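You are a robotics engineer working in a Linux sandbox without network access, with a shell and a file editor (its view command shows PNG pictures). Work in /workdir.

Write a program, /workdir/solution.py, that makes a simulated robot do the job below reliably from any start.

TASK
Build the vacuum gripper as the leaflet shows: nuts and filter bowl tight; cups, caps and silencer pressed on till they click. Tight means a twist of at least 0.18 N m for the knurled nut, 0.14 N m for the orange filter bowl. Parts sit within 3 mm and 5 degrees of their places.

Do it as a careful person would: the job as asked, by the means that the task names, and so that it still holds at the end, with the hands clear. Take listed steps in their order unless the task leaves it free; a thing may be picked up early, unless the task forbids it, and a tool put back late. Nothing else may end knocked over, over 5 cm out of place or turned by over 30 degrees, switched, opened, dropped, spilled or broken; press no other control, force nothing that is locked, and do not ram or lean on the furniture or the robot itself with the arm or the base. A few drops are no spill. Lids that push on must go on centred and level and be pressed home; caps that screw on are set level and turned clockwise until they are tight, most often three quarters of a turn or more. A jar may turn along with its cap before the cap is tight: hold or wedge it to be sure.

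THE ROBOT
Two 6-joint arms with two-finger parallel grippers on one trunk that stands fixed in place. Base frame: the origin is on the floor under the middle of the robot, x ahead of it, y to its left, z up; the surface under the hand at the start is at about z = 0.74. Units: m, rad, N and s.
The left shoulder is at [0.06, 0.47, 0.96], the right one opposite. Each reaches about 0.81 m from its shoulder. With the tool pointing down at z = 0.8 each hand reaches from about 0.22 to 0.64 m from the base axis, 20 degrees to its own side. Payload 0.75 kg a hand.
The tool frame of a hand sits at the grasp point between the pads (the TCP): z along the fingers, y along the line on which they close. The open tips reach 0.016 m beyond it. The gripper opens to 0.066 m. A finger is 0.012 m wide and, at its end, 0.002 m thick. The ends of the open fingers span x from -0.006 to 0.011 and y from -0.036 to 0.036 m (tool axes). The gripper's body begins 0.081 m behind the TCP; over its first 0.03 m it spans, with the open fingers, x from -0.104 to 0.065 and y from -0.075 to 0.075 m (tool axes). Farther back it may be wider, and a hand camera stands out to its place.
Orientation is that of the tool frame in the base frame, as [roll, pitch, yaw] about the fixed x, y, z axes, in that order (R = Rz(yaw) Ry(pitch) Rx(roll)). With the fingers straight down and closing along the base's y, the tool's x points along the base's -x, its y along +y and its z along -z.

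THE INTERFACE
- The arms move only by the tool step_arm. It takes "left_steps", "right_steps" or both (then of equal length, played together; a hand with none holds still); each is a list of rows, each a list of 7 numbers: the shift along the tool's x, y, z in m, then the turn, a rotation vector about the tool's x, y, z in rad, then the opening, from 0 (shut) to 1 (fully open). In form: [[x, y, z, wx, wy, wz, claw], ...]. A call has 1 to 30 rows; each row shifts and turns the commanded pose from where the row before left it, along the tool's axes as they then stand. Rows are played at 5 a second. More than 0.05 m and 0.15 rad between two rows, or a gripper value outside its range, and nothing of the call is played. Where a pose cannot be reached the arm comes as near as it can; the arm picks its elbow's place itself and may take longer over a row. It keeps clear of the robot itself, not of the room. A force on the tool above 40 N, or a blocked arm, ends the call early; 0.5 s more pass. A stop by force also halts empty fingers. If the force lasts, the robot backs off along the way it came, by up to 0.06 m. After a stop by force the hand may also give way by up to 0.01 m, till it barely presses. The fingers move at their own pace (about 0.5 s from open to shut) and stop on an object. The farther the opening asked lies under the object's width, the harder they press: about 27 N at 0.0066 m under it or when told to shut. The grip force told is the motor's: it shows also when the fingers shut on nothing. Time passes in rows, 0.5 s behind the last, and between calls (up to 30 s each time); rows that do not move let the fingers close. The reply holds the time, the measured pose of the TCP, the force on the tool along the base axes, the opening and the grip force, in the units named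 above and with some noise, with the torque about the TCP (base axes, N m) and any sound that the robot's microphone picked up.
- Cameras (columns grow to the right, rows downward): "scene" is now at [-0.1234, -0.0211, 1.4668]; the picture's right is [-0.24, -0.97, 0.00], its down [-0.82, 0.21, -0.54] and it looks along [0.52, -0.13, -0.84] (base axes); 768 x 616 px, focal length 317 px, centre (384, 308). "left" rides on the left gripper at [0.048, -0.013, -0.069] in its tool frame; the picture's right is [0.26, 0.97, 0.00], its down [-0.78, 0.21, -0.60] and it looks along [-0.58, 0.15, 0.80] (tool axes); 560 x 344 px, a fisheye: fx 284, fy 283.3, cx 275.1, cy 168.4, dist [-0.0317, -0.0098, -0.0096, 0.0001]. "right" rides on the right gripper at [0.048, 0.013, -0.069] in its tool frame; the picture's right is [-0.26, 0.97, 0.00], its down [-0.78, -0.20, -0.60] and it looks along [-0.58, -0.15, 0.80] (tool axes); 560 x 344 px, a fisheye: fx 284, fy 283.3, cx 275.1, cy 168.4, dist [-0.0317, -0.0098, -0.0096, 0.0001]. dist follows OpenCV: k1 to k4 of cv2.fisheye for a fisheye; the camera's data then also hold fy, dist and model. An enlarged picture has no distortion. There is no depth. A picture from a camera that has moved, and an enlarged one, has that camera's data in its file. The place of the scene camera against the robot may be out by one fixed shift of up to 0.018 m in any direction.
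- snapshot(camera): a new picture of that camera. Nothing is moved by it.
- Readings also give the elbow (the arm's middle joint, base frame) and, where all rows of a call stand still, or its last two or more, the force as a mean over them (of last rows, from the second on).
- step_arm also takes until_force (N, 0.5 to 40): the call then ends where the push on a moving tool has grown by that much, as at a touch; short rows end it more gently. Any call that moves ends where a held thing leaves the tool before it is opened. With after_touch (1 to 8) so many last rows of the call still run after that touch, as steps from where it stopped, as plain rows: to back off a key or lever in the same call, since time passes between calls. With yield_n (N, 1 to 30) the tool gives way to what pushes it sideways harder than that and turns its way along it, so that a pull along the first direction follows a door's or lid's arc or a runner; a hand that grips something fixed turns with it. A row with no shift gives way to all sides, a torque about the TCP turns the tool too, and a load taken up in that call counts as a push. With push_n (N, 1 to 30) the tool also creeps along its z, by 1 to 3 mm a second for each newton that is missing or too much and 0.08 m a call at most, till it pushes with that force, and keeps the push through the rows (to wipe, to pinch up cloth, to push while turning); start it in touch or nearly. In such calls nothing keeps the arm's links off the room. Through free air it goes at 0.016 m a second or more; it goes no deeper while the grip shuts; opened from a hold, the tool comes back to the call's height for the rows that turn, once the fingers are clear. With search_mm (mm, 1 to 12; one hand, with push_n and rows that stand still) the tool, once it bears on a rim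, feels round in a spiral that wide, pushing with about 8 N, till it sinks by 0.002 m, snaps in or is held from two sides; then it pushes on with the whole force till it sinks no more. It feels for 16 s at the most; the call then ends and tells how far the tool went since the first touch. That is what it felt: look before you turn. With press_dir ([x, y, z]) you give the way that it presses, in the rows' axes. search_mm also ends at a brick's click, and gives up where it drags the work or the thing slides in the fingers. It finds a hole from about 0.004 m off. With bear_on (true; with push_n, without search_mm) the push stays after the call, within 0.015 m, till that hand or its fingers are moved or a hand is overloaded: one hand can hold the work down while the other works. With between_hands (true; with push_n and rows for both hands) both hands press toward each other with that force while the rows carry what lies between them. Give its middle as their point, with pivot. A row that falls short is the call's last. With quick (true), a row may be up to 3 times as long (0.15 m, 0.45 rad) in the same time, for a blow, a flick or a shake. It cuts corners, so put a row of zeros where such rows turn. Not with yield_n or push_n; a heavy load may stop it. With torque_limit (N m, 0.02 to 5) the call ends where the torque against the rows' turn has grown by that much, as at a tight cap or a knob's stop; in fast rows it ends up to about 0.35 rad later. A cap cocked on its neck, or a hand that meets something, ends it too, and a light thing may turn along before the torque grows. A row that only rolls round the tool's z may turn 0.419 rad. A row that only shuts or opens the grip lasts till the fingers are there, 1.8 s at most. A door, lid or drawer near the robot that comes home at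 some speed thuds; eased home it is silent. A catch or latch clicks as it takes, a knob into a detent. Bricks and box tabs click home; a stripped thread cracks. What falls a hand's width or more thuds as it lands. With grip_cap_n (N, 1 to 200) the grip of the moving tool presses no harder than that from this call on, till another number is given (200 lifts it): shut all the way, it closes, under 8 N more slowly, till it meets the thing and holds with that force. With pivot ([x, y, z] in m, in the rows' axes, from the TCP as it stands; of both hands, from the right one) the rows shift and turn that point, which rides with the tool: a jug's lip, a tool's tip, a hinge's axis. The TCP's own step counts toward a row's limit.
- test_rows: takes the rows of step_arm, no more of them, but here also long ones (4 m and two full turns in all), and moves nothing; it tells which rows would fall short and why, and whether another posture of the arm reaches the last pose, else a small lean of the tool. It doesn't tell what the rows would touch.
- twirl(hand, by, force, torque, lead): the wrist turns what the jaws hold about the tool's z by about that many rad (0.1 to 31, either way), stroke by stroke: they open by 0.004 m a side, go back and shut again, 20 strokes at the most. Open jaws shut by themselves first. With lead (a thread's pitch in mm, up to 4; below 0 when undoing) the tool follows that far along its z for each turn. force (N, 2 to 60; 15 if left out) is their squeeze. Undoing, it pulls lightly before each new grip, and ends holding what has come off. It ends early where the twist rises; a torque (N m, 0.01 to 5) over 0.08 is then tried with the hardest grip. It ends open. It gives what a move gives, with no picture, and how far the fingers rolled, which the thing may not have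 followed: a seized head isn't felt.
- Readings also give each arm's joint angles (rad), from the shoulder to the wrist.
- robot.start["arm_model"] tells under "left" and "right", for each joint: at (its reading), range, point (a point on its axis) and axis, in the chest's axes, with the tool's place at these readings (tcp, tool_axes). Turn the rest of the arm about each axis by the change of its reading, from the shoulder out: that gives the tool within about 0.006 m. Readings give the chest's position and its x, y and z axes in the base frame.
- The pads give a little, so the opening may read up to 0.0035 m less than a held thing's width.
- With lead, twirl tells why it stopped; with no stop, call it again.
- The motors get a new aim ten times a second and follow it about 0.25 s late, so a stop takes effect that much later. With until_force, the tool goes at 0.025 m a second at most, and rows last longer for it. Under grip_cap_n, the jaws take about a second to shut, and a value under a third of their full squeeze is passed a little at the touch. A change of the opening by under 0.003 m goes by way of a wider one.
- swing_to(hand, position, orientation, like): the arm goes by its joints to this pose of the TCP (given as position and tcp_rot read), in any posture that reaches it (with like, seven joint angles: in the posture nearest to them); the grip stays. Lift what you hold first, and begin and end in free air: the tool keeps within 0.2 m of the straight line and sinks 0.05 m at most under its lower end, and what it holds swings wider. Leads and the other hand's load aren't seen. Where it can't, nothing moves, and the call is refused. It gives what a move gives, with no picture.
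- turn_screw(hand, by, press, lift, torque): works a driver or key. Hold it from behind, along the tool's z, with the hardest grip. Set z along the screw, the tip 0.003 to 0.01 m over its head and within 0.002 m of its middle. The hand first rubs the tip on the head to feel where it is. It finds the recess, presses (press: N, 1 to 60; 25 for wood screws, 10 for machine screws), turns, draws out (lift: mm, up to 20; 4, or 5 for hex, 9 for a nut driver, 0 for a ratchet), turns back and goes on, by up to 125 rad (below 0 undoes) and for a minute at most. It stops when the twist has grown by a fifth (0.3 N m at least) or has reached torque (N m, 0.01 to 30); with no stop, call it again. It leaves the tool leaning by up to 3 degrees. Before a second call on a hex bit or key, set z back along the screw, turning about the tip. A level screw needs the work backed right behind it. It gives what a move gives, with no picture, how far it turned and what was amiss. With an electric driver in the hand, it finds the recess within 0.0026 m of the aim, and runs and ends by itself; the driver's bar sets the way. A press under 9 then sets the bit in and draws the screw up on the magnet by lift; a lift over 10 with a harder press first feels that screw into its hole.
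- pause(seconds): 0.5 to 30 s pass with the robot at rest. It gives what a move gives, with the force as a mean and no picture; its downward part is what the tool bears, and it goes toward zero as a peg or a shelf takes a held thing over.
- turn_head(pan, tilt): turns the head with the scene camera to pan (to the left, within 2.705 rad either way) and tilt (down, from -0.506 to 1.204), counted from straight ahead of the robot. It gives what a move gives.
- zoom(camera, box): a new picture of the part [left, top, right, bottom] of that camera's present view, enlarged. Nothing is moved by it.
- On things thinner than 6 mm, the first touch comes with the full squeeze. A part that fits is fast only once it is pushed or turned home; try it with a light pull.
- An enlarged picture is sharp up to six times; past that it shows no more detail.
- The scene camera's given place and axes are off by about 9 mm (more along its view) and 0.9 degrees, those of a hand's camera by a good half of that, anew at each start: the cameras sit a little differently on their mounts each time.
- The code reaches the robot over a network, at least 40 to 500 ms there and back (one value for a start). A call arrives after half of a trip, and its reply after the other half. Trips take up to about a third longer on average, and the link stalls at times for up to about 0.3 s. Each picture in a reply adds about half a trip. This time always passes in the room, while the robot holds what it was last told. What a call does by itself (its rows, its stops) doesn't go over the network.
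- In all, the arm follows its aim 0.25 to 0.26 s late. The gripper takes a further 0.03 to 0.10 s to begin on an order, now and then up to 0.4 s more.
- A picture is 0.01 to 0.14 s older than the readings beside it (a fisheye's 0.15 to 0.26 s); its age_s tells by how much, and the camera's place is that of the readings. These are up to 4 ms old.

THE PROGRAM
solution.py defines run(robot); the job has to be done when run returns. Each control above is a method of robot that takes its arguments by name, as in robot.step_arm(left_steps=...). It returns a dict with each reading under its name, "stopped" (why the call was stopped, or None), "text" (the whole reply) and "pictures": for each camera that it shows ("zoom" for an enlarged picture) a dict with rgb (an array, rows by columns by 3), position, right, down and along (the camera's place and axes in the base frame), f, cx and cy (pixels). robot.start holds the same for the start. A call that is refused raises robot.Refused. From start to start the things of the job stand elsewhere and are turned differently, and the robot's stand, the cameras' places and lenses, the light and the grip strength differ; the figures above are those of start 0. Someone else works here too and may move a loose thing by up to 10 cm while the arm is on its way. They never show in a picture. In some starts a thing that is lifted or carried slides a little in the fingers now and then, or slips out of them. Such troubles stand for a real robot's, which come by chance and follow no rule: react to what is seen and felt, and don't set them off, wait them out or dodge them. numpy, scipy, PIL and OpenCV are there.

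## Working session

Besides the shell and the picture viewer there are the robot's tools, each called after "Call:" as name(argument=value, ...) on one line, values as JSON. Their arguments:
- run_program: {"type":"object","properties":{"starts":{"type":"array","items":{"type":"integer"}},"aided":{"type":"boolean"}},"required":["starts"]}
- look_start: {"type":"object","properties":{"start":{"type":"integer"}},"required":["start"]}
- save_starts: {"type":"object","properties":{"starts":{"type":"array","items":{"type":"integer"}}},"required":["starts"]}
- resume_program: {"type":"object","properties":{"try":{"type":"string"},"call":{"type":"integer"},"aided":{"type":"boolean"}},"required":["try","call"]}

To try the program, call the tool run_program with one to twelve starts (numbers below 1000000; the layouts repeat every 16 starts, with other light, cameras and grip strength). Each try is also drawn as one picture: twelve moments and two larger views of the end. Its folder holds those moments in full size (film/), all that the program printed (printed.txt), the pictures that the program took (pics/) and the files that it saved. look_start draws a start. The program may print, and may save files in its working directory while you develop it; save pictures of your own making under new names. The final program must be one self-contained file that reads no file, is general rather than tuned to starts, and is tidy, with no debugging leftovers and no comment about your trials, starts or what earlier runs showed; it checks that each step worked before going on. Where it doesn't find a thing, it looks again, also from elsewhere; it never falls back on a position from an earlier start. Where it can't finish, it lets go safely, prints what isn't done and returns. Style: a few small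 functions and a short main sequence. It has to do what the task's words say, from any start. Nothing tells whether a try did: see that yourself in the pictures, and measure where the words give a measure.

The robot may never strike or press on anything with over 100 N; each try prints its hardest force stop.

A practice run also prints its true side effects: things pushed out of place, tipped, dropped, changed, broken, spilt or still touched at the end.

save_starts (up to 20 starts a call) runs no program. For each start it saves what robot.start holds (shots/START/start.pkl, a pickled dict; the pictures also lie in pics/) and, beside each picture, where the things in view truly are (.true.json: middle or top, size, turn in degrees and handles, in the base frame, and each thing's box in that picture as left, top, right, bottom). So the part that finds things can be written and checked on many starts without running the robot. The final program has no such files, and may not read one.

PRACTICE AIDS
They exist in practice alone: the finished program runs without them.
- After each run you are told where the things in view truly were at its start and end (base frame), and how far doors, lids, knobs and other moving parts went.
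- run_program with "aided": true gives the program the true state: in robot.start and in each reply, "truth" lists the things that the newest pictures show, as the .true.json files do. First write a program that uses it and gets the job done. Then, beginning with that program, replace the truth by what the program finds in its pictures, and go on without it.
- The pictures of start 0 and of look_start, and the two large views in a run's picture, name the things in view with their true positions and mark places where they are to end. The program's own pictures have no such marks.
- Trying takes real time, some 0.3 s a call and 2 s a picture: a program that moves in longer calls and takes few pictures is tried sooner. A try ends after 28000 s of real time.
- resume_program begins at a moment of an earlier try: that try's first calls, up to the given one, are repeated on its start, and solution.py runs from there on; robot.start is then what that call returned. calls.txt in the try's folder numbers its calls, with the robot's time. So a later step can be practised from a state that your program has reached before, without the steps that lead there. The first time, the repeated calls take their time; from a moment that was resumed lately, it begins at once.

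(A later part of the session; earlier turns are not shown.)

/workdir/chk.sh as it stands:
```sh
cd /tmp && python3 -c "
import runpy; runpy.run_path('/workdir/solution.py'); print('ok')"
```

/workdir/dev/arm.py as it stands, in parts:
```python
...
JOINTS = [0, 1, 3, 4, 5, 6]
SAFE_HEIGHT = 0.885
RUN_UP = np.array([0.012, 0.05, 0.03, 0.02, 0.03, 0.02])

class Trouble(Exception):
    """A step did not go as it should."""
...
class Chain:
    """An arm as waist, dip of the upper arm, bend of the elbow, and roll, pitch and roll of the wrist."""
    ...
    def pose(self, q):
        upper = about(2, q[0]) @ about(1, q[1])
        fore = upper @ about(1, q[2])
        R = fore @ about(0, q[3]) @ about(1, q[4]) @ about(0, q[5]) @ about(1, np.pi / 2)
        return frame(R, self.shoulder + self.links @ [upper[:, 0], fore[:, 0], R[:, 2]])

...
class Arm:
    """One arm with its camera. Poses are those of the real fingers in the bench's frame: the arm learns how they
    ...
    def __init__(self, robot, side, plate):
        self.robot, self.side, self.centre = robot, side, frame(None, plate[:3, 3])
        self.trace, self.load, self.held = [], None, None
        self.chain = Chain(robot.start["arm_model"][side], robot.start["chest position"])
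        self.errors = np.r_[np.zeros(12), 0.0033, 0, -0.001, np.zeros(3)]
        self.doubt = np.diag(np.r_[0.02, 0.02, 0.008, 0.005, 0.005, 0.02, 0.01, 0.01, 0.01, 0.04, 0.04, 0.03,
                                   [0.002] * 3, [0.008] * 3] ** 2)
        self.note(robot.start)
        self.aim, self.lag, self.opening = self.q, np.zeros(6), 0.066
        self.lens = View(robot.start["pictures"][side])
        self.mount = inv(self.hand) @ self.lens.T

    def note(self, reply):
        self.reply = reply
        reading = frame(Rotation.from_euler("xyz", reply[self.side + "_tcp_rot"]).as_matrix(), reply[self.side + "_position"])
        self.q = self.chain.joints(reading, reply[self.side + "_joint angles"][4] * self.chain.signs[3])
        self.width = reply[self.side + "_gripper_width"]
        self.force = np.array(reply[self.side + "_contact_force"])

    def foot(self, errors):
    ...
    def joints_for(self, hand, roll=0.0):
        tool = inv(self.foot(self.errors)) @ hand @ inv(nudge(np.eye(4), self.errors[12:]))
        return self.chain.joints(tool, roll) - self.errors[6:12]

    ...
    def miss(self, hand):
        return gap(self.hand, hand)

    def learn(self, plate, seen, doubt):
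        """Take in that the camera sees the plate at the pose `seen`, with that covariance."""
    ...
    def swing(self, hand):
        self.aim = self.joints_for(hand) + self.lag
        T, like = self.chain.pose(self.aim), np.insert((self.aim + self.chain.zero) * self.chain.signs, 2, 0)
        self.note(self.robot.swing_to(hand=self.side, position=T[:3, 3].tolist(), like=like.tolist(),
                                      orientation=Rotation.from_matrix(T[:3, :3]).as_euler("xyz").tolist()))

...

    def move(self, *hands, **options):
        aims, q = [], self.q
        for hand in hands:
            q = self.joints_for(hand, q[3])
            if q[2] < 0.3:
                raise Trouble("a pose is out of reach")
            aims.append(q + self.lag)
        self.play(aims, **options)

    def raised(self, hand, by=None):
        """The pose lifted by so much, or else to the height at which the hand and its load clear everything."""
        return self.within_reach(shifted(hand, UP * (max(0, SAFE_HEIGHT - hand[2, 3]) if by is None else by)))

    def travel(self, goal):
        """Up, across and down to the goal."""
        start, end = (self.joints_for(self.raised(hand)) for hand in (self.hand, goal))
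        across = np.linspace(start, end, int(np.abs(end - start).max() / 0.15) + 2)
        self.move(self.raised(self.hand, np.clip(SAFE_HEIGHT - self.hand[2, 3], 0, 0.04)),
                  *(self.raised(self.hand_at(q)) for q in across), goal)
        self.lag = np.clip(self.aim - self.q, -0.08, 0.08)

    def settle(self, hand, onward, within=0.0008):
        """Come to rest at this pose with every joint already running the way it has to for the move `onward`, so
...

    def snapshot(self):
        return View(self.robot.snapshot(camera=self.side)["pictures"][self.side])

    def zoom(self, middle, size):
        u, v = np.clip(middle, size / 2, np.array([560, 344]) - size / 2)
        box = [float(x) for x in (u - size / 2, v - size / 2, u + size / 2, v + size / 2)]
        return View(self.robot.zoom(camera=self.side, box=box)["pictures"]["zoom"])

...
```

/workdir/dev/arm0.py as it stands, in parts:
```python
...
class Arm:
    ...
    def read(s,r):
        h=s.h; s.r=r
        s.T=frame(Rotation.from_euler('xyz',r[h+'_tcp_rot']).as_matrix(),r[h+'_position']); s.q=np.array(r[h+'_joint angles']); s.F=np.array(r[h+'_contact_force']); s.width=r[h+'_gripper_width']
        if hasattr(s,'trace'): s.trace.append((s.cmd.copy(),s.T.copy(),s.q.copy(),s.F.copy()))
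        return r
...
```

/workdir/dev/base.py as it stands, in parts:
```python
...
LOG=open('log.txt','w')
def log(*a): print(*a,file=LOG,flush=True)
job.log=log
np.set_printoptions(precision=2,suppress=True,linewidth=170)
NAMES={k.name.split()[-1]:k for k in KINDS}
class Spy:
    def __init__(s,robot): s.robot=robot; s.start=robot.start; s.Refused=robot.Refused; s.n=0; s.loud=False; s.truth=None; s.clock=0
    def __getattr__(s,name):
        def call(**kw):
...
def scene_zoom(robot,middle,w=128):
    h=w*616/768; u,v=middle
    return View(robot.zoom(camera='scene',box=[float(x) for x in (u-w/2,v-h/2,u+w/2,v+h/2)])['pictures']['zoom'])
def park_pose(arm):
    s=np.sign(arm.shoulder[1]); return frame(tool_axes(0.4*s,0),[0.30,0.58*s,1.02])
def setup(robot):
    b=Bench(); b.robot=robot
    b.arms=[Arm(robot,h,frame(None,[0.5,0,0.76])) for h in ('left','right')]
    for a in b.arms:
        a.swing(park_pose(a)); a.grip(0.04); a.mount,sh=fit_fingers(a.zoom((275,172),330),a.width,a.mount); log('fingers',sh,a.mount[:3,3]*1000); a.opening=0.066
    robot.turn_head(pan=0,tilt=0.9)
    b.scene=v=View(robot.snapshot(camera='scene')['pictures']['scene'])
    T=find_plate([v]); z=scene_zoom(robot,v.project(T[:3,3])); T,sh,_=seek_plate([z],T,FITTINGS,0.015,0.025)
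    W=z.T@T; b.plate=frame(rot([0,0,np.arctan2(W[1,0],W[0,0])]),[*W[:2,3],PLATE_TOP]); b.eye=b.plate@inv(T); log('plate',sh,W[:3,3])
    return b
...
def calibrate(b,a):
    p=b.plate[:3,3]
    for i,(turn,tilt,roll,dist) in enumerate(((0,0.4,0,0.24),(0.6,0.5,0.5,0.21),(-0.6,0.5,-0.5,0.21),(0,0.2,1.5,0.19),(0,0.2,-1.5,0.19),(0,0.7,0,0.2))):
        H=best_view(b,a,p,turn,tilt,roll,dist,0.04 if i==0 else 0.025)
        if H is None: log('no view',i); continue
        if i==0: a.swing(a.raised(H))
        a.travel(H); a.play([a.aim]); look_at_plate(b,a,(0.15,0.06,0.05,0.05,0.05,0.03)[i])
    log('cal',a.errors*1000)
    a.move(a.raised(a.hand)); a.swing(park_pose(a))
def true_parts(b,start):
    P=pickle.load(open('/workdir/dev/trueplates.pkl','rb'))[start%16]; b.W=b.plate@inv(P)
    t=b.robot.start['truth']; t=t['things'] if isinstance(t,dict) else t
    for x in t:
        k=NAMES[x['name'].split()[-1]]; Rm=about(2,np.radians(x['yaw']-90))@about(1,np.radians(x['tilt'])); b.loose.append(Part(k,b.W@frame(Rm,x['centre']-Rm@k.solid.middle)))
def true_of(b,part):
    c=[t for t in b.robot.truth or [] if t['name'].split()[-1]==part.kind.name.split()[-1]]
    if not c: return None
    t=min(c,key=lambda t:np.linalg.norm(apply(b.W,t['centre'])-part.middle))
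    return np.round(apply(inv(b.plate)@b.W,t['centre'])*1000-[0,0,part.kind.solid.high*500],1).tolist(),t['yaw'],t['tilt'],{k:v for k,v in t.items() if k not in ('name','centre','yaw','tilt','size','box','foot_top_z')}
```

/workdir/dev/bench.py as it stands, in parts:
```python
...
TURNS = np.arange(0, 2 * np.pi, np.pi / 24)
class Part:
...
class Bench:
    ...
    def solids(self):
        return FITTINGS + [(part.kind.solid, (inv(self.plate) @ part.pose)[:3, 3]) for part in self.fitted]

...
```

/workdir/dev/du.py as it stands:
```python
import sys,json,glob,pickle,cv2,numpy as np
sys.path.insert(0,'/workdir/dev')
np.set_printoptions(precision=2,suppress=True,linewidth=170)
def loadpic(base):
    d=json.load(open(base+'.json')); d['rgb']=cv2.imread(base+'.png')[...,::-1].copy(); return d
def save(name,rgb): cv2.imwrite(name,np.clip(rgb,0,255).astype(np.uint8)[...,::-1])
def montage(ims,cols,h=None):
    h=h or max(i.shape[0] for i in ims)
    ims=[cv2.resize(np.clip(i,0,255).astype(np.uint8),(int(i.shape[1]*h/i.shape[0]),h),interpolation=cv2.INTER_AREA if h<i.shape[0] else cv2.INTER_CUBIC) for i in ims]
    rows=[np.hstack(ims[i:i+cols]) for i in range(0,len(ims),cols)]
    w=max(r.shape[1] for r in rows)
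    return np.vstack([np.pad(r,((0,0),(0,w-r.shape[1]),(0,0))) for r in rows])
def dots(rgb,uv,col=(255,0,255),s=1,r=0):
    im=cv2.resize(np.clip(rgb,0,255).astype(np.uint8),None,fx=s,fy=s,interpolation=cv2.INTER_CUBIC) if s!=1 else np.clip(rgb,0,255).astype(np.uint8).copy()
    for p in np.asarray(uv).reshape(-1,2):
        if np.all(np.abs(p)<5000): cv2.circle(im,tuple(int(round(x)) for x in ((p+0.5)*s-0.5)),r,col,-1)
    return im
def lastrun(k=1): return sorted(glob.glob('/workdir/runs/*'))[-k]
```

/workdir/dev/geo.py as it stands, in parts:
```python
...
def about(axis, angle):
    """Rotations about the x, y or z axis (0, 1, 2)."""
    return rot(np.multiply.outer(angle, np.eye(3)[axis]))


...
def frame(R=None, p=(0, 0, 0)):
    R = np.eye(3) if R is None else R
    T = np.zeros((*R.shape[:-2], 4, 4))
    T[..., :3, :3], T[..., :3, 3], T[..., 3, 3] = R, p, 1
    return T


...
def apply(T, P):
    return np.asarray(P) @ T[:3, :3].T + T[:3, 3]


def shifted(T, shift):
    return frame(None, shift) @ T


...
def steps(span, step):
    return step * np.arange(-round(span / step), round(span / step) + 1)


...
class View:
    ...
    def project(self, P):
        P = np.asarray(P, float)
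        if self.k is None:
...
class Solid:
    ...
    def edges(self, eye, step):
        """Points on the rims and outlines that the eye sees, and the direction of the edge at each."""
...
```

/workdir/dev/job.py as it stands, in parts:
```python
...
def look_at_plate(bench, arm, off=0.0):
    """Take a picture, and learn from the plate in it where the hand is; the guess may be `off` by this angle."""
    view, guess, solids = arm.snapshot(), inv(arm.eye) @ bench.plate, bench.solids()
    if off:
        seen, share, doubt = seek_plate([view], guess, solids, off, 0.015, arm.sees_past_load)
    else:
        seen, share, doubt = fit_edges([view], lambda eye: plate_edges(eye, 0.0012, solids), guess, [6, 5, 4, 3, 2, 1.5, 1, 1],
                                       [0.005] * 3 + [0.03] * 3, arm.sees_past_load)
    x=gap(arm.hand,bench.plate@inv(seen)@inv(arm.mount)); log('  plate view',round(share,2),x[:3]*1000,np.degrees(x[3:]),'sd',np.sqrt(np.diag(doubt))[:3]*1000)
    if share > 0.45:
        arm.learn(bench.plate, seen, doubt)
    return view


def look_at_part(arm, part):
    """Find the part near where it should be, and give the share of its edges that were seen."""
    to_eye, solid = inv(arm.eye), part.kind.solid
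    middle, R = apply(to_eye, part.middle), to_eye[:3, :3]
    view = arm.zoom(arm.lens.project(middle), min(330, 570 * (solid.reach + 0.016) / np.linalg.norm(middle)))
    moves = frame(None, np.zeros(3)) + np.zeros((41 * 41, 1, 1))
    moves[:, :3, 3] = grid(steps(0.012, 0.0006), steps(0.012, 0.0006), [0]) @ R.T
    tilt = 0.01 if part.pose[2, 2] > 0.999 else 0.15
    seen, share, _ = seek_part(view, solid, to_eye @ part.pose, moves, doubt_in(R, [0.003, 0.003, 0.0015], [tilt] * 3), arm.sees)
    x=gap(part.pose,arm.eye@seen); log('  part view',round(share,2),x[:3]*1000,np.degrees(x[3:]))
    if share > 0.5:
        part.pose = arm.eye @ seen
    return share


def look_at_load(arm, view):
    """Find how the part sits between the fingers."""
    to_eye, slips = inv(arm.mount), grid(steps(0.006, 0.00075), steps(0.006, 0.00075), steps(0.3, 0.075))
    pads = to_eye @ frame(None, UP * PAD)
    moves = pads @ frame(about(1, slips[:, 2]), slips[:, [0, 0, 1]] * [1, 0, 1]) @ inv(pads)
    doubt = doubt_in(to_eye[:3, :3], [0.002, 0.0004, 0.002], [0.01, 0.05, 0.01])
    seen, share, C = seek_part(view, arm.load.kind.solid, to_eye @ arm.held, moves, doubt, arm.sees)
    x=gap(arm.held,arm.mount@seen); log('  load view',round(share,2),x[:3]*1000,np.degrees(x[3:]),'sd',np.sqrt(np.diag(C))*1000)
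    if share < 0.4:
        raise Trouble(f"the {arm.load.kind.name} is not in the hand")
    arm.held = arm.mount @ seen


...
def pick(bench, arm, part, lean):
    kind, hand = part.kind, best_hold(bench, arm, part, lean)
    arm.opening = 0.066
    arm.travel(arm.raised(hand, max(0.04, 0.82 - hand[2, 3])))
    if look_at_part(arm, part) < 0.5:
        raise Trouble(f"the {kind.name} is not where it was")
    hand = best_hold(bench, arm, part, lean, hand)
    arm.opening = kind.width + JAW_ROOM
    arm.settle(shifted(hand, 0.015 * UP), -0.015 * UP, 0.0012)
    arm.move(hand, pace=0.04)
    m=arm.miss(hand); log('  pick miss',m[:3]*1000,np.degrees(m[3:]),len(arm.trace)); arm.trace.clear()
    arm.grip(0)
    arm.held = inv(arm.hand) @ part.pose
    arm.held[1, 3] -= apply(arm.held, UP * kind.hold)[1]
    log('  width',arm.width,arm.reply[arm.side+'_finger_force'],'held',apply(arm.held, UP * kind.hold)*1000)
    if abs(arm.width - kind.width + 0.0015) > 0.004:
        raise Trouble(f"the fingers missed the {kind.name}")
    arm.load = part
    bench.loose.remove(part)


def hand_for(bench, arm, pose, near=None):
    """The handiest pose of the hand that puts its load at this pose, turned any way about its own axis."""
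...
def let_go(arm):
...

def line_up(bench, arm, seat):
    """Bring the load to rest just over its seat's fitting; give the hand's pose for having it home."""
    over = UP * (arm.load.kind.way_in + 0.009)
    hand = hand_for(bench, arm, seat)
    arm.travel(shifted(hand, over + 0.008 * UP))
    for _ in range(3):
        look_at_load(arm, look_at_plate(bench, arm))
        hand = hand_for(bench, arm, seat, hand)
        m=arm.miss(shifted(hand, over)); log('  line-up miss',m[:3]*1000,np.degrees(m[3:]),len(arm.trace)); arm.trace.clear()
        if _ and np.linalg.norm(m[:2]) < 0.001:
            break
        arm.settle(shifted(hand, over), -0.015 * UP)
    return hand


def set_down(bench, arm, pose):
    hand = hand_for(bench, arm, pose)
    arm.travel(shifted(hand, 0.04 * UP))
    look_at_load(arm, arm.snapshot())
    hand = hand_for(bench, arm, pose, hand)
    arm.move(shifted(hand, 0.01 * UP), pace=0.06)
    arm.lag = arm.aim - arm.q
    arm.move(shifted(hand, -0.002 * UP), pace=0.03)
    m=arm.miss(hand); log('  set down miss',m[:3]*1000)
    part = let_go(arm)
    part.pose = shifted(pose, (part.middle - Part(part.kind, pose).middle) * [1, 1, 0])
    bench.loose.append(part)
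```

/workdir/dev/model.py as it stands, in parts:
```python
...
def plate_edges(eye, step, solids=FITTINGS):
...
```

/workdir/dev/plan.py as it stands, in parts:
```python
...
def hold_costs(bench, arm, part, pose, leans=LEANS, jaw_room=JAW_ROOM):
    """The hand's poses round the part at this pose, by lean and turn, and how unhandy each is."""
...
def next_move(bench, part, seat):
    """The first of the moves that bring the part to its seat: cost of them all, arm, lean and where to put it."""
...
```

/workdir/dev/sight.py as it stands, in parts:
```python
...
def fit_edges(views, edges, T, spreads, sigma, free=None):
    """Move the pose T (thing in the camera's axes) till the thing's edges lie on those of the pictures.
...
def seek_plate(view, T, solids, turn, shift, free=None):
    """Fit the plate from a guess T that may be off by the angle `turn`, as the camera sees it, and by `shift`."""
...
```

View /tmp/a.png

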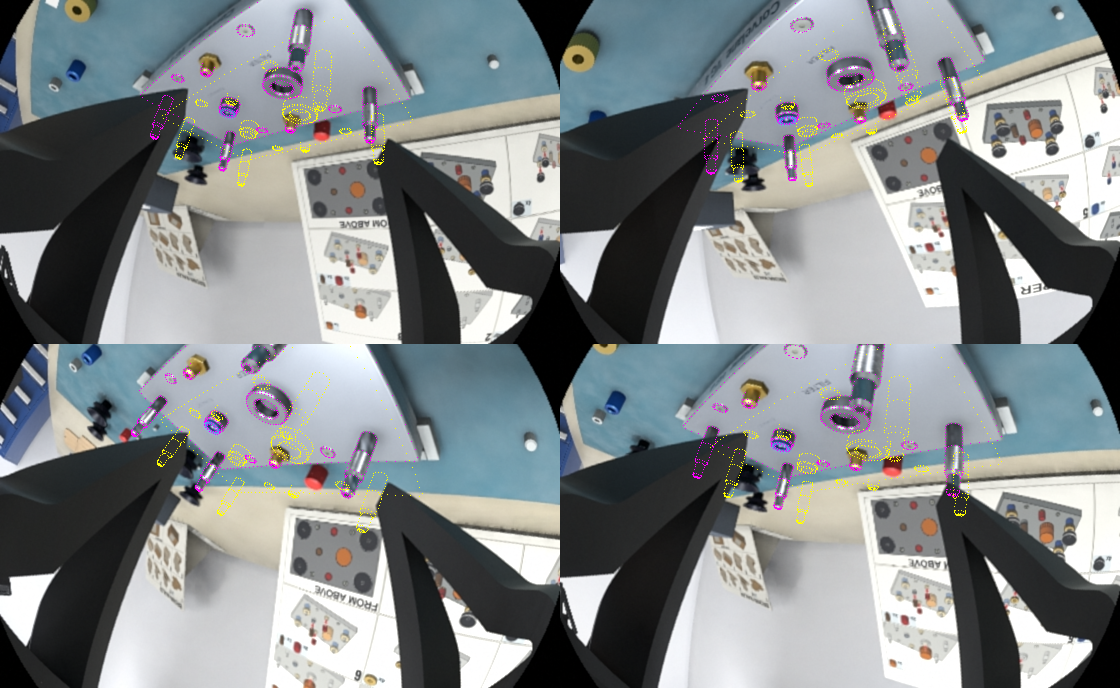

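```bash
cd /workdir/dev; cat > /tmp/j.py <<'E'
import sys; sys.path.insert(0,'/workdir/dev')
from du import *
from arm import *
D=pickle.load(open('/workdir/runs/017_start12/D.pkl','rb'))
st=pickle.load(open('/workdir/shots/12/start.pkl','rb'))
np.set_printoptions(precision=1,suppress=True,linewidth=200)
side='right'; ch=Chain(st['arm_model'][side],st['chest position'])
S=[d for d in D if d[0]==side and d[1]=='stair']
raw=np.array([d[5][JOINTS]*ch.signs-ch.zero for d in S]); q=np.array([d[4] for d in S]); aim=np.array([d[3] for d in S])
print('q-raw sd',(q-raw).std(0)*1000)
for i in range(16,40):
    g=gap(ch.pose(aim[i]),ch.pose(q[i])); print((raw[i]-raw[i-1])*1000,(q[i]-q[i-1])*1000,g[:3]*1000,g[3:]*1000)
E
python3 /tmp/j.py
```

```text
q-raw sd [0.6 0.7 1.2 0.8 1.1 1. ]
[ 2.  0.  0.  2. -2.  0.] [ 1.  -0.1  0.1  2.1 -0.   0.3] [-3.1 -4.5 -6.5] [-15.   13.5   2.8]
[2. 0. 0. 0. 0. 0.] [ 2.1  1.1 -1.9 -0.   0.8 -1.9] [-2.6 -4.6 -6.1] [-15.2  10.7   7.5]
[ 0.  2. -2.  3.  0.  5.] [-0.3  1.7 -1.3  4.3 -0.3  5.3] [-2.  -5.  -6.1] [-12.3  10.6   1.1]
[3. 0. 0. 0. 0. 4.] [ 3.9  0.   0.7  0.  -0.7  3.9] [-2.4 -4.6 -5.8] [-12.5   7.8   1.8]
[  2.  10. -17.   5.  16.   2.] [  1.4  10.3 -15.7   5.3  14.4   1.6] [-2.  -3.8 -6.2] [-14.6  15.2   0.5]
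[ 0.  2.  0.  2. -2.  0.] [ 0.1  0.1  0.2  2.3 -2.3 -0.7] [-1.1 -4.3 -5.9] [-11.8  12.3   1.1]
[ 4.  0.  0.  0. -4.  1.] [ 3.9  0.8 -1.5  0.  -0.3  1.9] [-1.1 -3.6 -5.4] [-11.3   8.8   3.8]
[5. 0. 2. 0. 0. 5.] [ 4.9  0.7 -0.5  0.1 -0.2  4.9] [-1.7 -2.6 -5.2] [-11.5   6.    4.5]
[ 0.  5. -4.  5.  7.  7.] [ 0.9  4.3 -1.2  3.4  4.9  6.8] [-2.3 -3.5 -6.5] [-14.3  11.4  -1.9]
[ 3.  0. -2.  0.  2.  2.] [ 2.1  0.1 -1.   0.1  0.8  2.1] [-2.1 -3.7 -5.9] [-14.5   8.7  -1.2]
[ 2.  2. -1.  0.  0.  2.] [ 2.1  2.2 -1.5  0.1  1.3  2.1] [-1.9 -4.  -6.1] [-15.9   7.5  -0.6]
[0. 0. 0. 4. 0. 0.] [ 0.5  0.6  0.   3.2 -0.7  1.4] [-1.5 -4.3 -6. ] [-13.7   6.7  -2. ]
[ 2.  2.  0. 10.  2.  0.] [ 0.3  0.8  1.5 11.7  0.5 -2.5] [-2.6 -4.  -6.3] [-7.1 13.2 -2.6]
[ 5.  3. -2. -2.  3.  3.] [ 5.9  3.2 -4.7 -1.9  5.4  5.6] [-3.4 -3.1 -6.2] [-11.3  12.3  -0.9]
[2. 0. 0. 0. 0. 2.] [ 1.8  0.2  0.3  0.1 -0.5  1.8] [-3.1 -3.4 -5.9] [-11.4   9.5  -0.2]
[ 3.  3. -5.  0.  6.  2.] [ 3.   4.5 -4.2  0.2  4.6  1. ] [-3.3 -3.4 -6.6] [-14.7  10.6   2.4]
[0. 2. 0. 0. 0. 2.] [ 0.1  0.6 -0.1  0.  -0.6  0.1] [-2.3 -4.4 -6.5] [-14.7   7.9   3. ]
[ 0.  4. -4. 11.  3. -2.] [ 1.   3.2 -4.5  9.7  5.   0.1] [-2.9 -3.6 -6.3] [-10.3  13.9   1.4]
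[ 0.  3. -3.  0.  0.  0.] [-0.1  5.  -5.4  0.   2.5 -0. ] [-1.5 -4.3 -6.9] [-11.6  12.7   2. ]
[6. 0. 0. 0. 0. 3.] [ 5.3 -0.7  3.   0.1 -3.4  3.1] [-2.5 -3.4 -6.9] [-11.    9.1   4.6]
[ 3.  4. -6.  0.  5. 11.] [ 2.4  2.9 -4.4  0.6  5.3  9.4] [-2.5 -3.5 -6.7] [-13.5   9.5  -1.8]
[ 2.  1. -1.  0.  0.  2.] [ 2.4  1.6 -2.5  0.1  0.9  2.4] [-2.  -3.3 -6.4] [-13.6   6.8  -1.2]
[ 0.  2. -6. 10.  6.  0.] [ 0.3  3.4 -5.8  8.7  7.   0.9] [-2.3 -3.  -5.9] [-10.5  12.9  -3.9]
[0. 2. 0. 0. 0. 0.] [ 0.9  1.9 -0.7  0.1 -1.3  0.8] [-1.5 -3.5 -6.3] [-10.5  10.2  -3.3]
```

```bash
cd /workdir/dev; python3 - <<'E'
s=open('arm.py').read()
s=s.replace("RUN_UP = np.array([0.012, 0.05, 0.03, 0.02, 0.03, 0.02])","DRAG = np.array([0.0022, 0.0145, 0.005, 0.002, 0.002, 0.002])")
s=s.replace("self.aim, self.lag, self.opening = self.q, np.zeros(6), 0.066","self.aim, self.sag, self.opening = self.q, np.array([0, -0.021, -0.009, 0, 0, 0]), 0.066")
s=s.replace("self.aim = self.joints_for(hand) + self.lag","self.aim = self.joints_for(hand) + self.sag")
s=s.replace("""        self.force = np.array(reply[self.side + "_contact_force"])
""","""        self.force, self.torque = np.array(reply[self.side + "_contact_force"]), np.array(reply[self.side + "_ft_torque"])
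""")
a=s.index('    def move(self'); b=s.index('    def raised')
s=s[:a]+'''    def move(self, *hands, **options):
        """Go through these poses, allowing for the sag of the joints and for the friction that drags on them."""
        aims, q = [], self.q
        for hand in hands:
            start, q = q, self.joints_for(hand, q[3])
            if q[2] < 0.3:
                raise Trouble("a pose is out of reach")
            lag = self.sag + DRAG * np.clip((q - start) / 0.001, -1, 1)
            aims += [q + lag] if aims else [start + lag, q + lag]
        self.play(aims, **options)

    def allow(self, hand, share):
        """Put this share of what the joints are short of the pose down to their sag."""
        self.sag = np.clip(self.sag + share * (self.joints_for(hand, self.q[3]) - self.q), -0.07, 0.07)

'''+s[b:]
a=s.index('        self.lag = np.clip(self.aim - self.q, -0.08, 0.08)\n\n    def settle'); b=s.index('    def snapshot')
s=s[:a]+'''        self.allow(goal, 0.7)

    def settle(self, hand, within=0.001):
        for _ in range(6):
            if np.linalg.norm(self.miss(hand)[:3] * [1, 1, 0.4]) < within:
                break
            self.move(hand, pace=0.05)
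            self.allow(hand, 0.6)
            self.trace.append(self.miss(hand))

    def lower(self, hand, step, push=0.006):
        """Creep straight down to the pose, or till the hand stays `push` above where it is sent; give the height left."""
        level = left = -self.miss(hand)[2]
        while left > 0.0007 and left - level < push:
            level -= np.clip(left, 0.001, step)
            self.move(shifted(hand, level * UP), pace=0.04)
            left = -self.miss(hand)[2]
            self.allow(shifted(hand, left * UP), 0.5)
            self.trace.append(np.r_[self.miss(hand)[:3], level, self.force / 1000])
        return left

    def grip(self, opening, **options):
        self.opening = opening
        self.play([self.aim], **options)

'''+s[b:]
s=s.replace('''    def snapshot(self):
        return''','''    def snapshot(self):
        self.play([self.aim])
        return''').replace('''    def zoom(self, middle, size):
''','''    def zoom(self, middle, size):
        self.play([self.aim])
''')
open('arm.py','w').write(s)

s=open('job.py').read()
s=s.replace("seek_plate([view], guess, solids, off, 0.015, arm.sees_past_load)","seek_plate(view, guess, solids, off, off / 5, arm.sees_past_load)")
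s=s.replace("    if share > 0.45:\n        arm.learn(bench.plate, seen, doubt)\n    return view","    show(view,'plate',plate_edges(inv(seen)[:3,3],0.002,solids)[0],seen,guess)\n    if share > 0.5:\n        arm.learn(bench.plate, seen, doubt)\n    return view, share > 0.5")
s=s.replace("def log(*a):\n    pass\n","def log(*a): pass\ndef show(*a): pass\n")
s=s.replace("    if share > 0.5:\n        part.pose","    show(view,'part',solid.edges(inv(seen)[:3,3],0.001)[0],seen,to_eye@part.pose)\n    if share > 0.5:\n        part.pose")
s=s.replace("    if share < 0.4:\n        raise","    show(view,'load',arm.load.kind.solid.edges(inv(seen)[:3,3],0.001)[0],seen,to_eye@arm.held)\n    if share < 0.4:\n        raise")
s=s.replace("""    arm.settle(shifted(hand, 0.015 * UP), -0.015 * UP, 0.0012)
    arm.move(hand, pace=0.04)
    m=arm.miss(hand); log('  pick miss',m[:3]*1000,np.degrees(m[3:]),len(arm.trace)); arm.trace.clear()
""","""    arm.settle(shifted(hand, 0.02 * UP), 0.002)
    arm.lower(hand, 0.008)
    log('  pick',traced(arm))
""")
s=s.replace("""    bench.loose.remove(part)
""","""    bench.loose.remove(part)
    arm.move(arm.raised(arm.hand, 0.02), pace=0.06)
    look_at_load(arm, arm.snapshot())
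""")
a=s.index('def line_up')
s=s[:a]+'''def line_up(bench, arm, seat):
    """Bring the load to rest just over its seat's fitting; give the hand's pose for having it home."""
    over = UP * (arm.load.kind.way_in + 0.006)
    hand = hand_for(bench, arm, seat)
    arm.travel(shifted(hand, over + 0.008 * UP))
    for _ in range(2):
        look_at_load(arm, look_at_plate(bench, arm)[0])
        hand = hand_for(bench, arm, seat, hand)
        arm.settle(shifted(hand, over), 0.0007)
        log('  line-up',traced(arm))
    return hand


def set_down(bench, arm, pose):
    hand = hand_for(bench, arm, pose)
    arm.travel(shifted(hand, 0.03 * UP))
    look_at_load(arm, arm.snapshot())
    hand = hand_for(bench, arm, pose, hand)
    arm.settle(shifted(hand, 0.012 * UP), 0.003)
    arm.lower(shifted(hand, -0.003 * UP), 0.004, 0.004)
    log('  set down',traced(arm))
    part = let_go(arm)
    part.pose = shifted(pose, (part.middle - Part(part.kind, pose).middle) * [1, 1, 0])
    bench.loose.append(part)


def traced(arm):
    t=' '.join('('+' '.join(f'{v*1000:.1f}' if i<4 else f'{v*1000:.0f}' for i,v in enumerate(x[:3] if len(x)==6 else x))+')' for x in arm.trace); arm.trace.clear(); return t
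'''
open('job.py','w').write(s)

s=open('plan.py').read()
s+='''

def turning_arc(bench, part):
    """The arm, and the poses of its hand, for the handiest clockwise stroke round a part on its thread."""
    best = np.inf, None, None
    for arm in bench.arms:
        hands, cost = hold_costs(bench, arm, part, part.pose, steps(1.0, 0.1), 0.018)
        for length in range(4, 26, 2):
            arcs = (np.arange(len(TURNS))[:, None] - np.arange(length)) % len(TURNS)
            total = cost[:, arcs].mean(2) + 16 / length
            lean, start = np.unravel_index(total.argmin(), total.shape)
            if total.min() < best[0]:
                best = total.min(), arm, hands[lean, arcs[start]]
    return best[1:]
'''
open('plan.py','w').write(s)

s=open('base.py').read()
s=s.replace("job.log=log","""job.log=log
import du
os_=__import__('os'); os_.makedirs('ov',exist_ok=True)
def show(view,name,P,T,T0):
    du.save(f'ov/{SPY[0].n:04d}_{name}.jpg',du.dots(du.dots(view.rgb,view.project(apply(T0,P)),(255,255,0),2),(view.project(apply(T,P))+.5)*2-.5,(255,0,255)))
job.show=show; SPY=[]""")
s=s.replace("s.truth=None; s.clock=0","s.truth=None; s.clock=0; SPY.append(s); s.D=[]")
s=s.replace("seek_plate([z],T","seek_plate(z,T")
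s=s.replace("a.travel(H); a.play([a.aim]); look_at_plate(b,a,(0.15,0.06,0.05,0.05,0.05,0.03)[i])","a.travel(H); got+=look_at_plate(b,a,(0.15,0.06,0.05,0.05,0.05,0.03)[got])[1]").replace("    p=b.plate[:3,3]\n","    p=b.plate[:3,3]; got=0\n")
a=s.index('def true_parts'); b=s.index('def true_of')
s=s[:a]+'''def true_parts(b,start):
    P=pickle.load(open('/workdir/dev/trueplates.pkl','rb'))[start%16]; b.W=b.plate@inv(P); seen={}
    for dx in (-0.22,0.22):
        scene_zoom(b.robot,b.scene.project(apply(inv(b.eye)@b.plate,[dx,-0.03,0])),260)
        for x in b.robot.truth: seen[(x['name'],*np.round(x['centre'],3))]=x
    for x in seen.values():
        if x['name'].split()[-1] not in NAMES: continue
        k=NAMES[x['name'].split()[-1]]; Rm=about(2,np.radians(x['yaw']-90))@about(1,np.radians(x['tilt'])); b.loose.append(Part(k,b.W@frame(Rm,x['centre']-Rm@k.solid.middle)))
    log('parts',len(b.loose))
'''+s[b:]
open('base.py','w').write(s)
E
cat > ../solution.py <<'E'
import sys,os; sys.path.insert(0,'/workdir/dev')
from base import *
import traceback
D=[]
note0=Arm.note
def note(s,r):
    note0(s,r)
    if hasattr(s,'aim'): D.append((s.side,s.robot.n,s.aim.copy(),s.q.copy(),s.force,s.torque,s.width))
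def use(b,arm):
    for a in b.arms:
        if a is not arm and np.linalg.norm(a.miss(park_pose(a))[:3])>0.1: a.move(a.raised(a.hand,0.04),a.raised(a.hand)); a.swing(park_pose(a))
def flex(b,a):
    v=a.snapshot(); solids=b.solids()
    seen,share,_=fit_edges([v],lambda eye:plate_edges(eye,0.0012,solids),inv(a.eye)@b.plate,[6,5,4,3,2,1.5,1,1],[0.005]*3+[0.03]*3,a.sees_past_load)
    x=gap(a.hand,b.plate@inv(seen)@inv(a.mount)); return f'flex {share:.2f} {x[:3]*1000} {np.degrees(x[3:])}'
def screw(b,part):
    k=part.kind; a,arc=turning_arc(b,part)
    if a is None: log('no arc'); return
    log('  arc',a.side,len(arc),'lean',np.arccos(-arc[0][2,2]).round(2),'q',a.joints_for(arc[0]),a.joints_for(arc[-1]))
    use(b,a); a.opening=k.width+0.018; up=0.006 if k is NUT else 0.004
    a.travel(shifted(arc[0],UP*0.04)); a.settle(shifted(arc[0],UP*0.03),0.002); a.lower(shifted(arc[0],UP*up),0.008); log('  at',traced(a)); still=0; last=None
    for i in range(26):
        A=shifted(arc,UP*up); a.grip(0); f0,t0=a.force,a.torque
        a.move(*shifted(A[1:],-0.002*UP)); m=a.miss(A[-1]); f,t=a.force,a.torque; w=a.width
        a.grip(k.width+0.018); m1=a.miss(A[-1]); a.move(*A[-2::-1]); m2=a.miss(A[0]); a.allow(A[0],0.5)
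        r=b.robot.snapshot(camera=a.side); tr=true_of(b,part)
        log('  stroke',i,tr[:3],'w',round(w*1000,1),'miss',m[:3]*1000,np.degrees(m[5]).round(1),'open',m1[:3]*1000,np.degrees(m1[5]).round(1),'back',m2[:3]*1000,'F',f0,f,'T',t0[2],t[2])
        up=float(np.clip(tr[0][2]*MM-(part.pose[2,3]-PLATE_TOP),0,up))
        still=still+1 if last is not None and abs(tr[1]-last)<4 else 0; last=tr[1]
        if still>=2: break
    a.move(a.raised(a.hand,0.03),a.raised(a.hand))
def fit(b,kind,seat):
    for _ in range(3):
        parts=[p for p in b.loose if p.kind is kind and p.pose[2,2]>0.99]
        if not parts: return
        cost,a,lean,pose,p=min(((*next_move(b,p,seat),p) for p in parts),key=lambda m:m[0])
        if a is None: return
        log(b.robot.n,round(b.robot.clock),kind.name,a.side,round(lean,1),'seat' if pose is seat else 'relay',(inv(b.plate)@pose)[:2,3]*1000)
        use(b,a); pick(b,a,p,lean)
        if pose is seat: break
        set_down(b,a,pose)
    for t in range(3):
        hand=line_up(b,a,seat)
        left=a.lower(shifted(hand,UP*max(kind.way_in-0.006,-0.002)),0.003); log('  enter',traced(a))
        if -a.miss(hand)[2]<kind.way_in-0.0018: break
        p.pose=a.hand@a.held; log('  NOT IN',flex(b,a),true_of(b,p)); a.move(shifted(a.hand,0.008*UP),pace=0.05)
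    a.lower(shifted(hand,-0.003*UP),0.005); log('  home',traced(a))
    p.pose=a.hand@a.held; log('  pressed: miss',a.miss(hand)[:3]*1000,flex(b,a),true_of(b,p))
    if kind.finish=='click':
        for push in (0.012,0.02):
            a.lower(shifted(hand,-0.003*UP),0.004,push); log('  push',traced(a))
            p.pose=a.hand@a.held; log('  pressed: miss',a.miss(hand)[:3]*1000,flex(b,a),true_of(b,p))
    a.move(shifted(a.hand,-0.001*UP))
    let_go(a); p.pose=seat; b.fitted.append(p)
    a.move(a.raised(a.hand,0.03),a.raised(a.hand,0.04)); a.snapshot(); log('  after',true_of(b,p))
    if kind.finish=='screw': screw(b,p)
def run(robot):
    robot=Spy(robot); b=setup(robot); true_parts(b,int(os.getcwd().split('start')[-1]))
    play0=Arm.play
    def play(s,aims,*x,**k):
        play0(s,aims,*x,**k); D.append((s.side,robot.n,s.aim.copy(),s.q.copy(),s.force,s.torque,s.width))
    Arm.play=play
    near,far=sorted(b.arms,key=lambda a:np.linalg.norm(a.shoulder-b.plate[:3,3]))
    calibrate(b,near); far.errors[:3]=near.errors[:3]; calibrate(b,far)
    for kind in (CARTRIDGE,BOWL,SPACER,NUT,CAP,SILENCER,CUP):
        seats=sorted((b.plate@frame(None,p) for p in kind.seats),key=lambda T:-min(np.linalg.norm(T[:3,3]-a.shoulder) for a in b.arms))
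        try: fit(b,kind,seats[-1 if os.getcwd().endswith('12') else 0])
        except Trouble as e:
            log('TROUBLE',e,traceback.format_exc()[-600:])
            for a in b.arms: a.load=None; a.swing(a.hand); a.grip(0.06); a.move(a.raised(a.hand))
        pickle.dump(D,open('D.pkl','wb'))
    use(b,None)
E
cd ..; sh chk.sh
```

```text
ok
```

Call:
run_program(starts=[12,4], aided=true)

```text
start 12: the program ran to its end; ended at 504 s after 381 calls; force stops 0; side effects: none; picture: runs/018_start12/film.png
truly, at the start (base frame, m): blue spacer middle [0.592, -0.152, 0.756], turned 124.0 degrees; blue spacer middle [0.313, 0.161, 0.756], turned 95.0 degrees; blue spacer middle [0.356, -0.112, 0.756], turned 79.0 degrees; blue spacer middle [0.326, 0.28, 0.756], turned 164.0 degrees; filter cartridge middle [0.475, 0.278, 0.761], turned -18.0 degrees; knurled nut middle [0.308, 0.213, 0.754], turned 45.0 degrees; suction cup middle [0.398, -0.397, 0.761], turned -132.0 degrees; knurled nut middle [0.61, 0.203, 0.748], turned -107.0 degrees; suction cup middle [0.523, -0.269, 0.761], turned 109.0 degrees; knurled nut middle [0.48, 0.143, 0.754], turned -59.0 degrees; suction cup middle [0.52, 0.089, 0.761], turned 10.0 degrees; knurled nut middle [0.47, 0.319, 0.754], turned 150.0 degrees; suction cup middle [0.411, -0.326, 0.761], turned -132.0 degrees; red blanking cap middle [0.374, -0.161, 0.756], turned 63.0 degrees; orange filter bowl middle [0.349, -0.001, 0.764], turned -68.0 degrees; bronze silencer middle [0.356, -0.307, 0.766], turned -54.0 degrees
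truly, at the end (base frame, m): blue spacer middle [0.592, -0.152, 0.756], turned 124.0 degrees; blue spacer middle [0.313, 0.161, 0.756], turned 95.0 degrees; blue spacer middle [0.448, -0.145, 0.774], turned 0.0 degrees; blue spacer middle [0.326, 0.28, 0.756], turned 164.0 degrees; knurled nut middle [0.308, 0.213, 0.754], turned 45.0 degrees; suction cup middle [0.398, -0.397, 0.761], turned -132.0 degrees; knurled nut middle [0.611, 0.203, 0.748], turned -107.0 degrees; suction cup middle [0.523, -0.269, 0.761], turned 109.0 degrees; knurled nut middle [0.48, 0.143, 0.754], turned -59.0 degrees; suction cup middle [0.52, 0.089, 0.761], turned 10.0 degrees; knurled nut middle [0.392, -0.131, 0.754], turned -40.0 degrees; suction cup middle [0.448, -0.145, 0.809], turned 96.0 degrees; red blanking cap middle [0.609, -0.219, 0.748], turned -60.0 degrees; red blanking cap middle [0.442, -0.07, 0.778], turned -156.0 degrees; orange filter bowl middle [0.531, -0.016, 0.782], turned 171.0 degrees; bronze silencer middle [0.356, -0.307, 0.766], turned -54.0 degrees

start 4: the program crashed; ended at 72 s after 49 calls; force stops 0; side effects: none; picture: runs/018_start4/film.png
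truly, at the start (base frame, m): blue spacer middle [0.598, 0.165, 0.756], turned -101.0 degrees; blue spacer middle [0.398, 0.206, 0.756], turned 87.0 degrees; blue spacer middle [0.374, -0.135, 0.756], turned -90.0 degrees; blue spacer middle [0.353, -0.305, 0.756], turned 58.0 degrees; filter cartridge middle [0.584, 0.129, 0.761], turned 115.0 degrees; knurled nut middle [0.333, -0.208, 0.754], turned -128.0 degrees; suction cup middle [0.528, -0.338, 0.761], turned 111.0 degrees; knurled nut middle [0.343, 0.035, 0.754], turned 178.0 degrees; suction cup middle [0.598, -0.427, 0.761], turned -111.0 degrees; knurled nut middle [0.342, 0.182, 0.754], turned -141.0 degrees; suction cup middle [0.414, -0.5, 0.761], turned -10.0 degrees; knurled nut middle [0.515, 0.174, 0.754], turned 140.0 degrees; suction cup middle [0.402, -0.409, 0.761], turned -101.0 degrees; red blanking cap middle [0.456, -0.443, 0.756], turned 161.0 degrees; red blanking cap middle [0.572, -0.169, 0.756], turned -151.0 degrees; orange filter bowl middle [0.325, -0.101, 0.764], turned -15.0 degrees
truly, at the end (base frame, m): blue spacer middle [0.398, 0.206, 0.756], turned 87.0 degrees; blue spacer middle [0.374, -0.135, 0.756], turned -90.0 degrees; blue spacer middle [0.353, -0.305, 0.756], turned 58.0 degrees; filter cartridge middle [0.584, 0.129, 0.761], turned 115.0 degrees; knurled nut middle [0.333, -0.208, 0.754], turned -128.0 degrees; suction cup middle [0.528, -0.338, 0.761], turned 111.0 degrees; knurled nut middle [0.343, 0.035, 0.754], turned 178.0 degrees; suction cup middle [0.598, -0.427, 0.761], turned -111.0 degrees; knurled nut middle [0.342, 0.182, 0.754], turned -141.0 degrees; suction cup middle [0.414, -0.5, 0.761], turned -10.0 degrees; knurled nut middle [0.515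, 0.174, 0.754], turned 140.0 degrees; suction cup middle [0.402, -0.409, 0.761], turned -101.0 degrees; red blanking cap middle [0.456, -0.443, 0.756], turned 161.0 degrees; red blanking cap middle [0.572, -0.169, 0.756], turned -151.0 degrees; orange filter bowl middle [0.325, -0.101, 0.764], turned -15.0 degrees; bronze silencer middle [0.527, -0.48, 0.766], turned 111.0 degrees
Traceback (most recent call last):
  File "solution.py", line 64, in run
    calibrate(b,near); far.errors[:3]=near.errors[:3]; calibrate(b,far)
                                                       ~~~~~~~~~^^^^^^^
  File "/workdir/dev/base.py", line 51, in calibrate
    a.move(a.raised(a.hand)); a.swing(park_pose(a))
                              ~~~~~~~^^^^^^^^^^^^^^
  File "/workdir/dev/arm.py", line 132, in swing
    self.note(self.robot.swing_to(hand=self.side, position=T[:3, 3].tolist(), like=like.tolist(),
              ~~~~~~~~~~~~~~~~~~~^^^^^^^^^^^^^^^^^^^^^^^^^^^^^^^^^^^^^^^^^^^^^^^^^^^^^^^^^^^^^^^^
  File "/workdir/dev/base.py", line 18, in call
    r=getattr(s.robot,name)(**kw); s.n+=1; s.clock=r.get('clock',s.clock)
Refused: it found no way there; nothing moved
```

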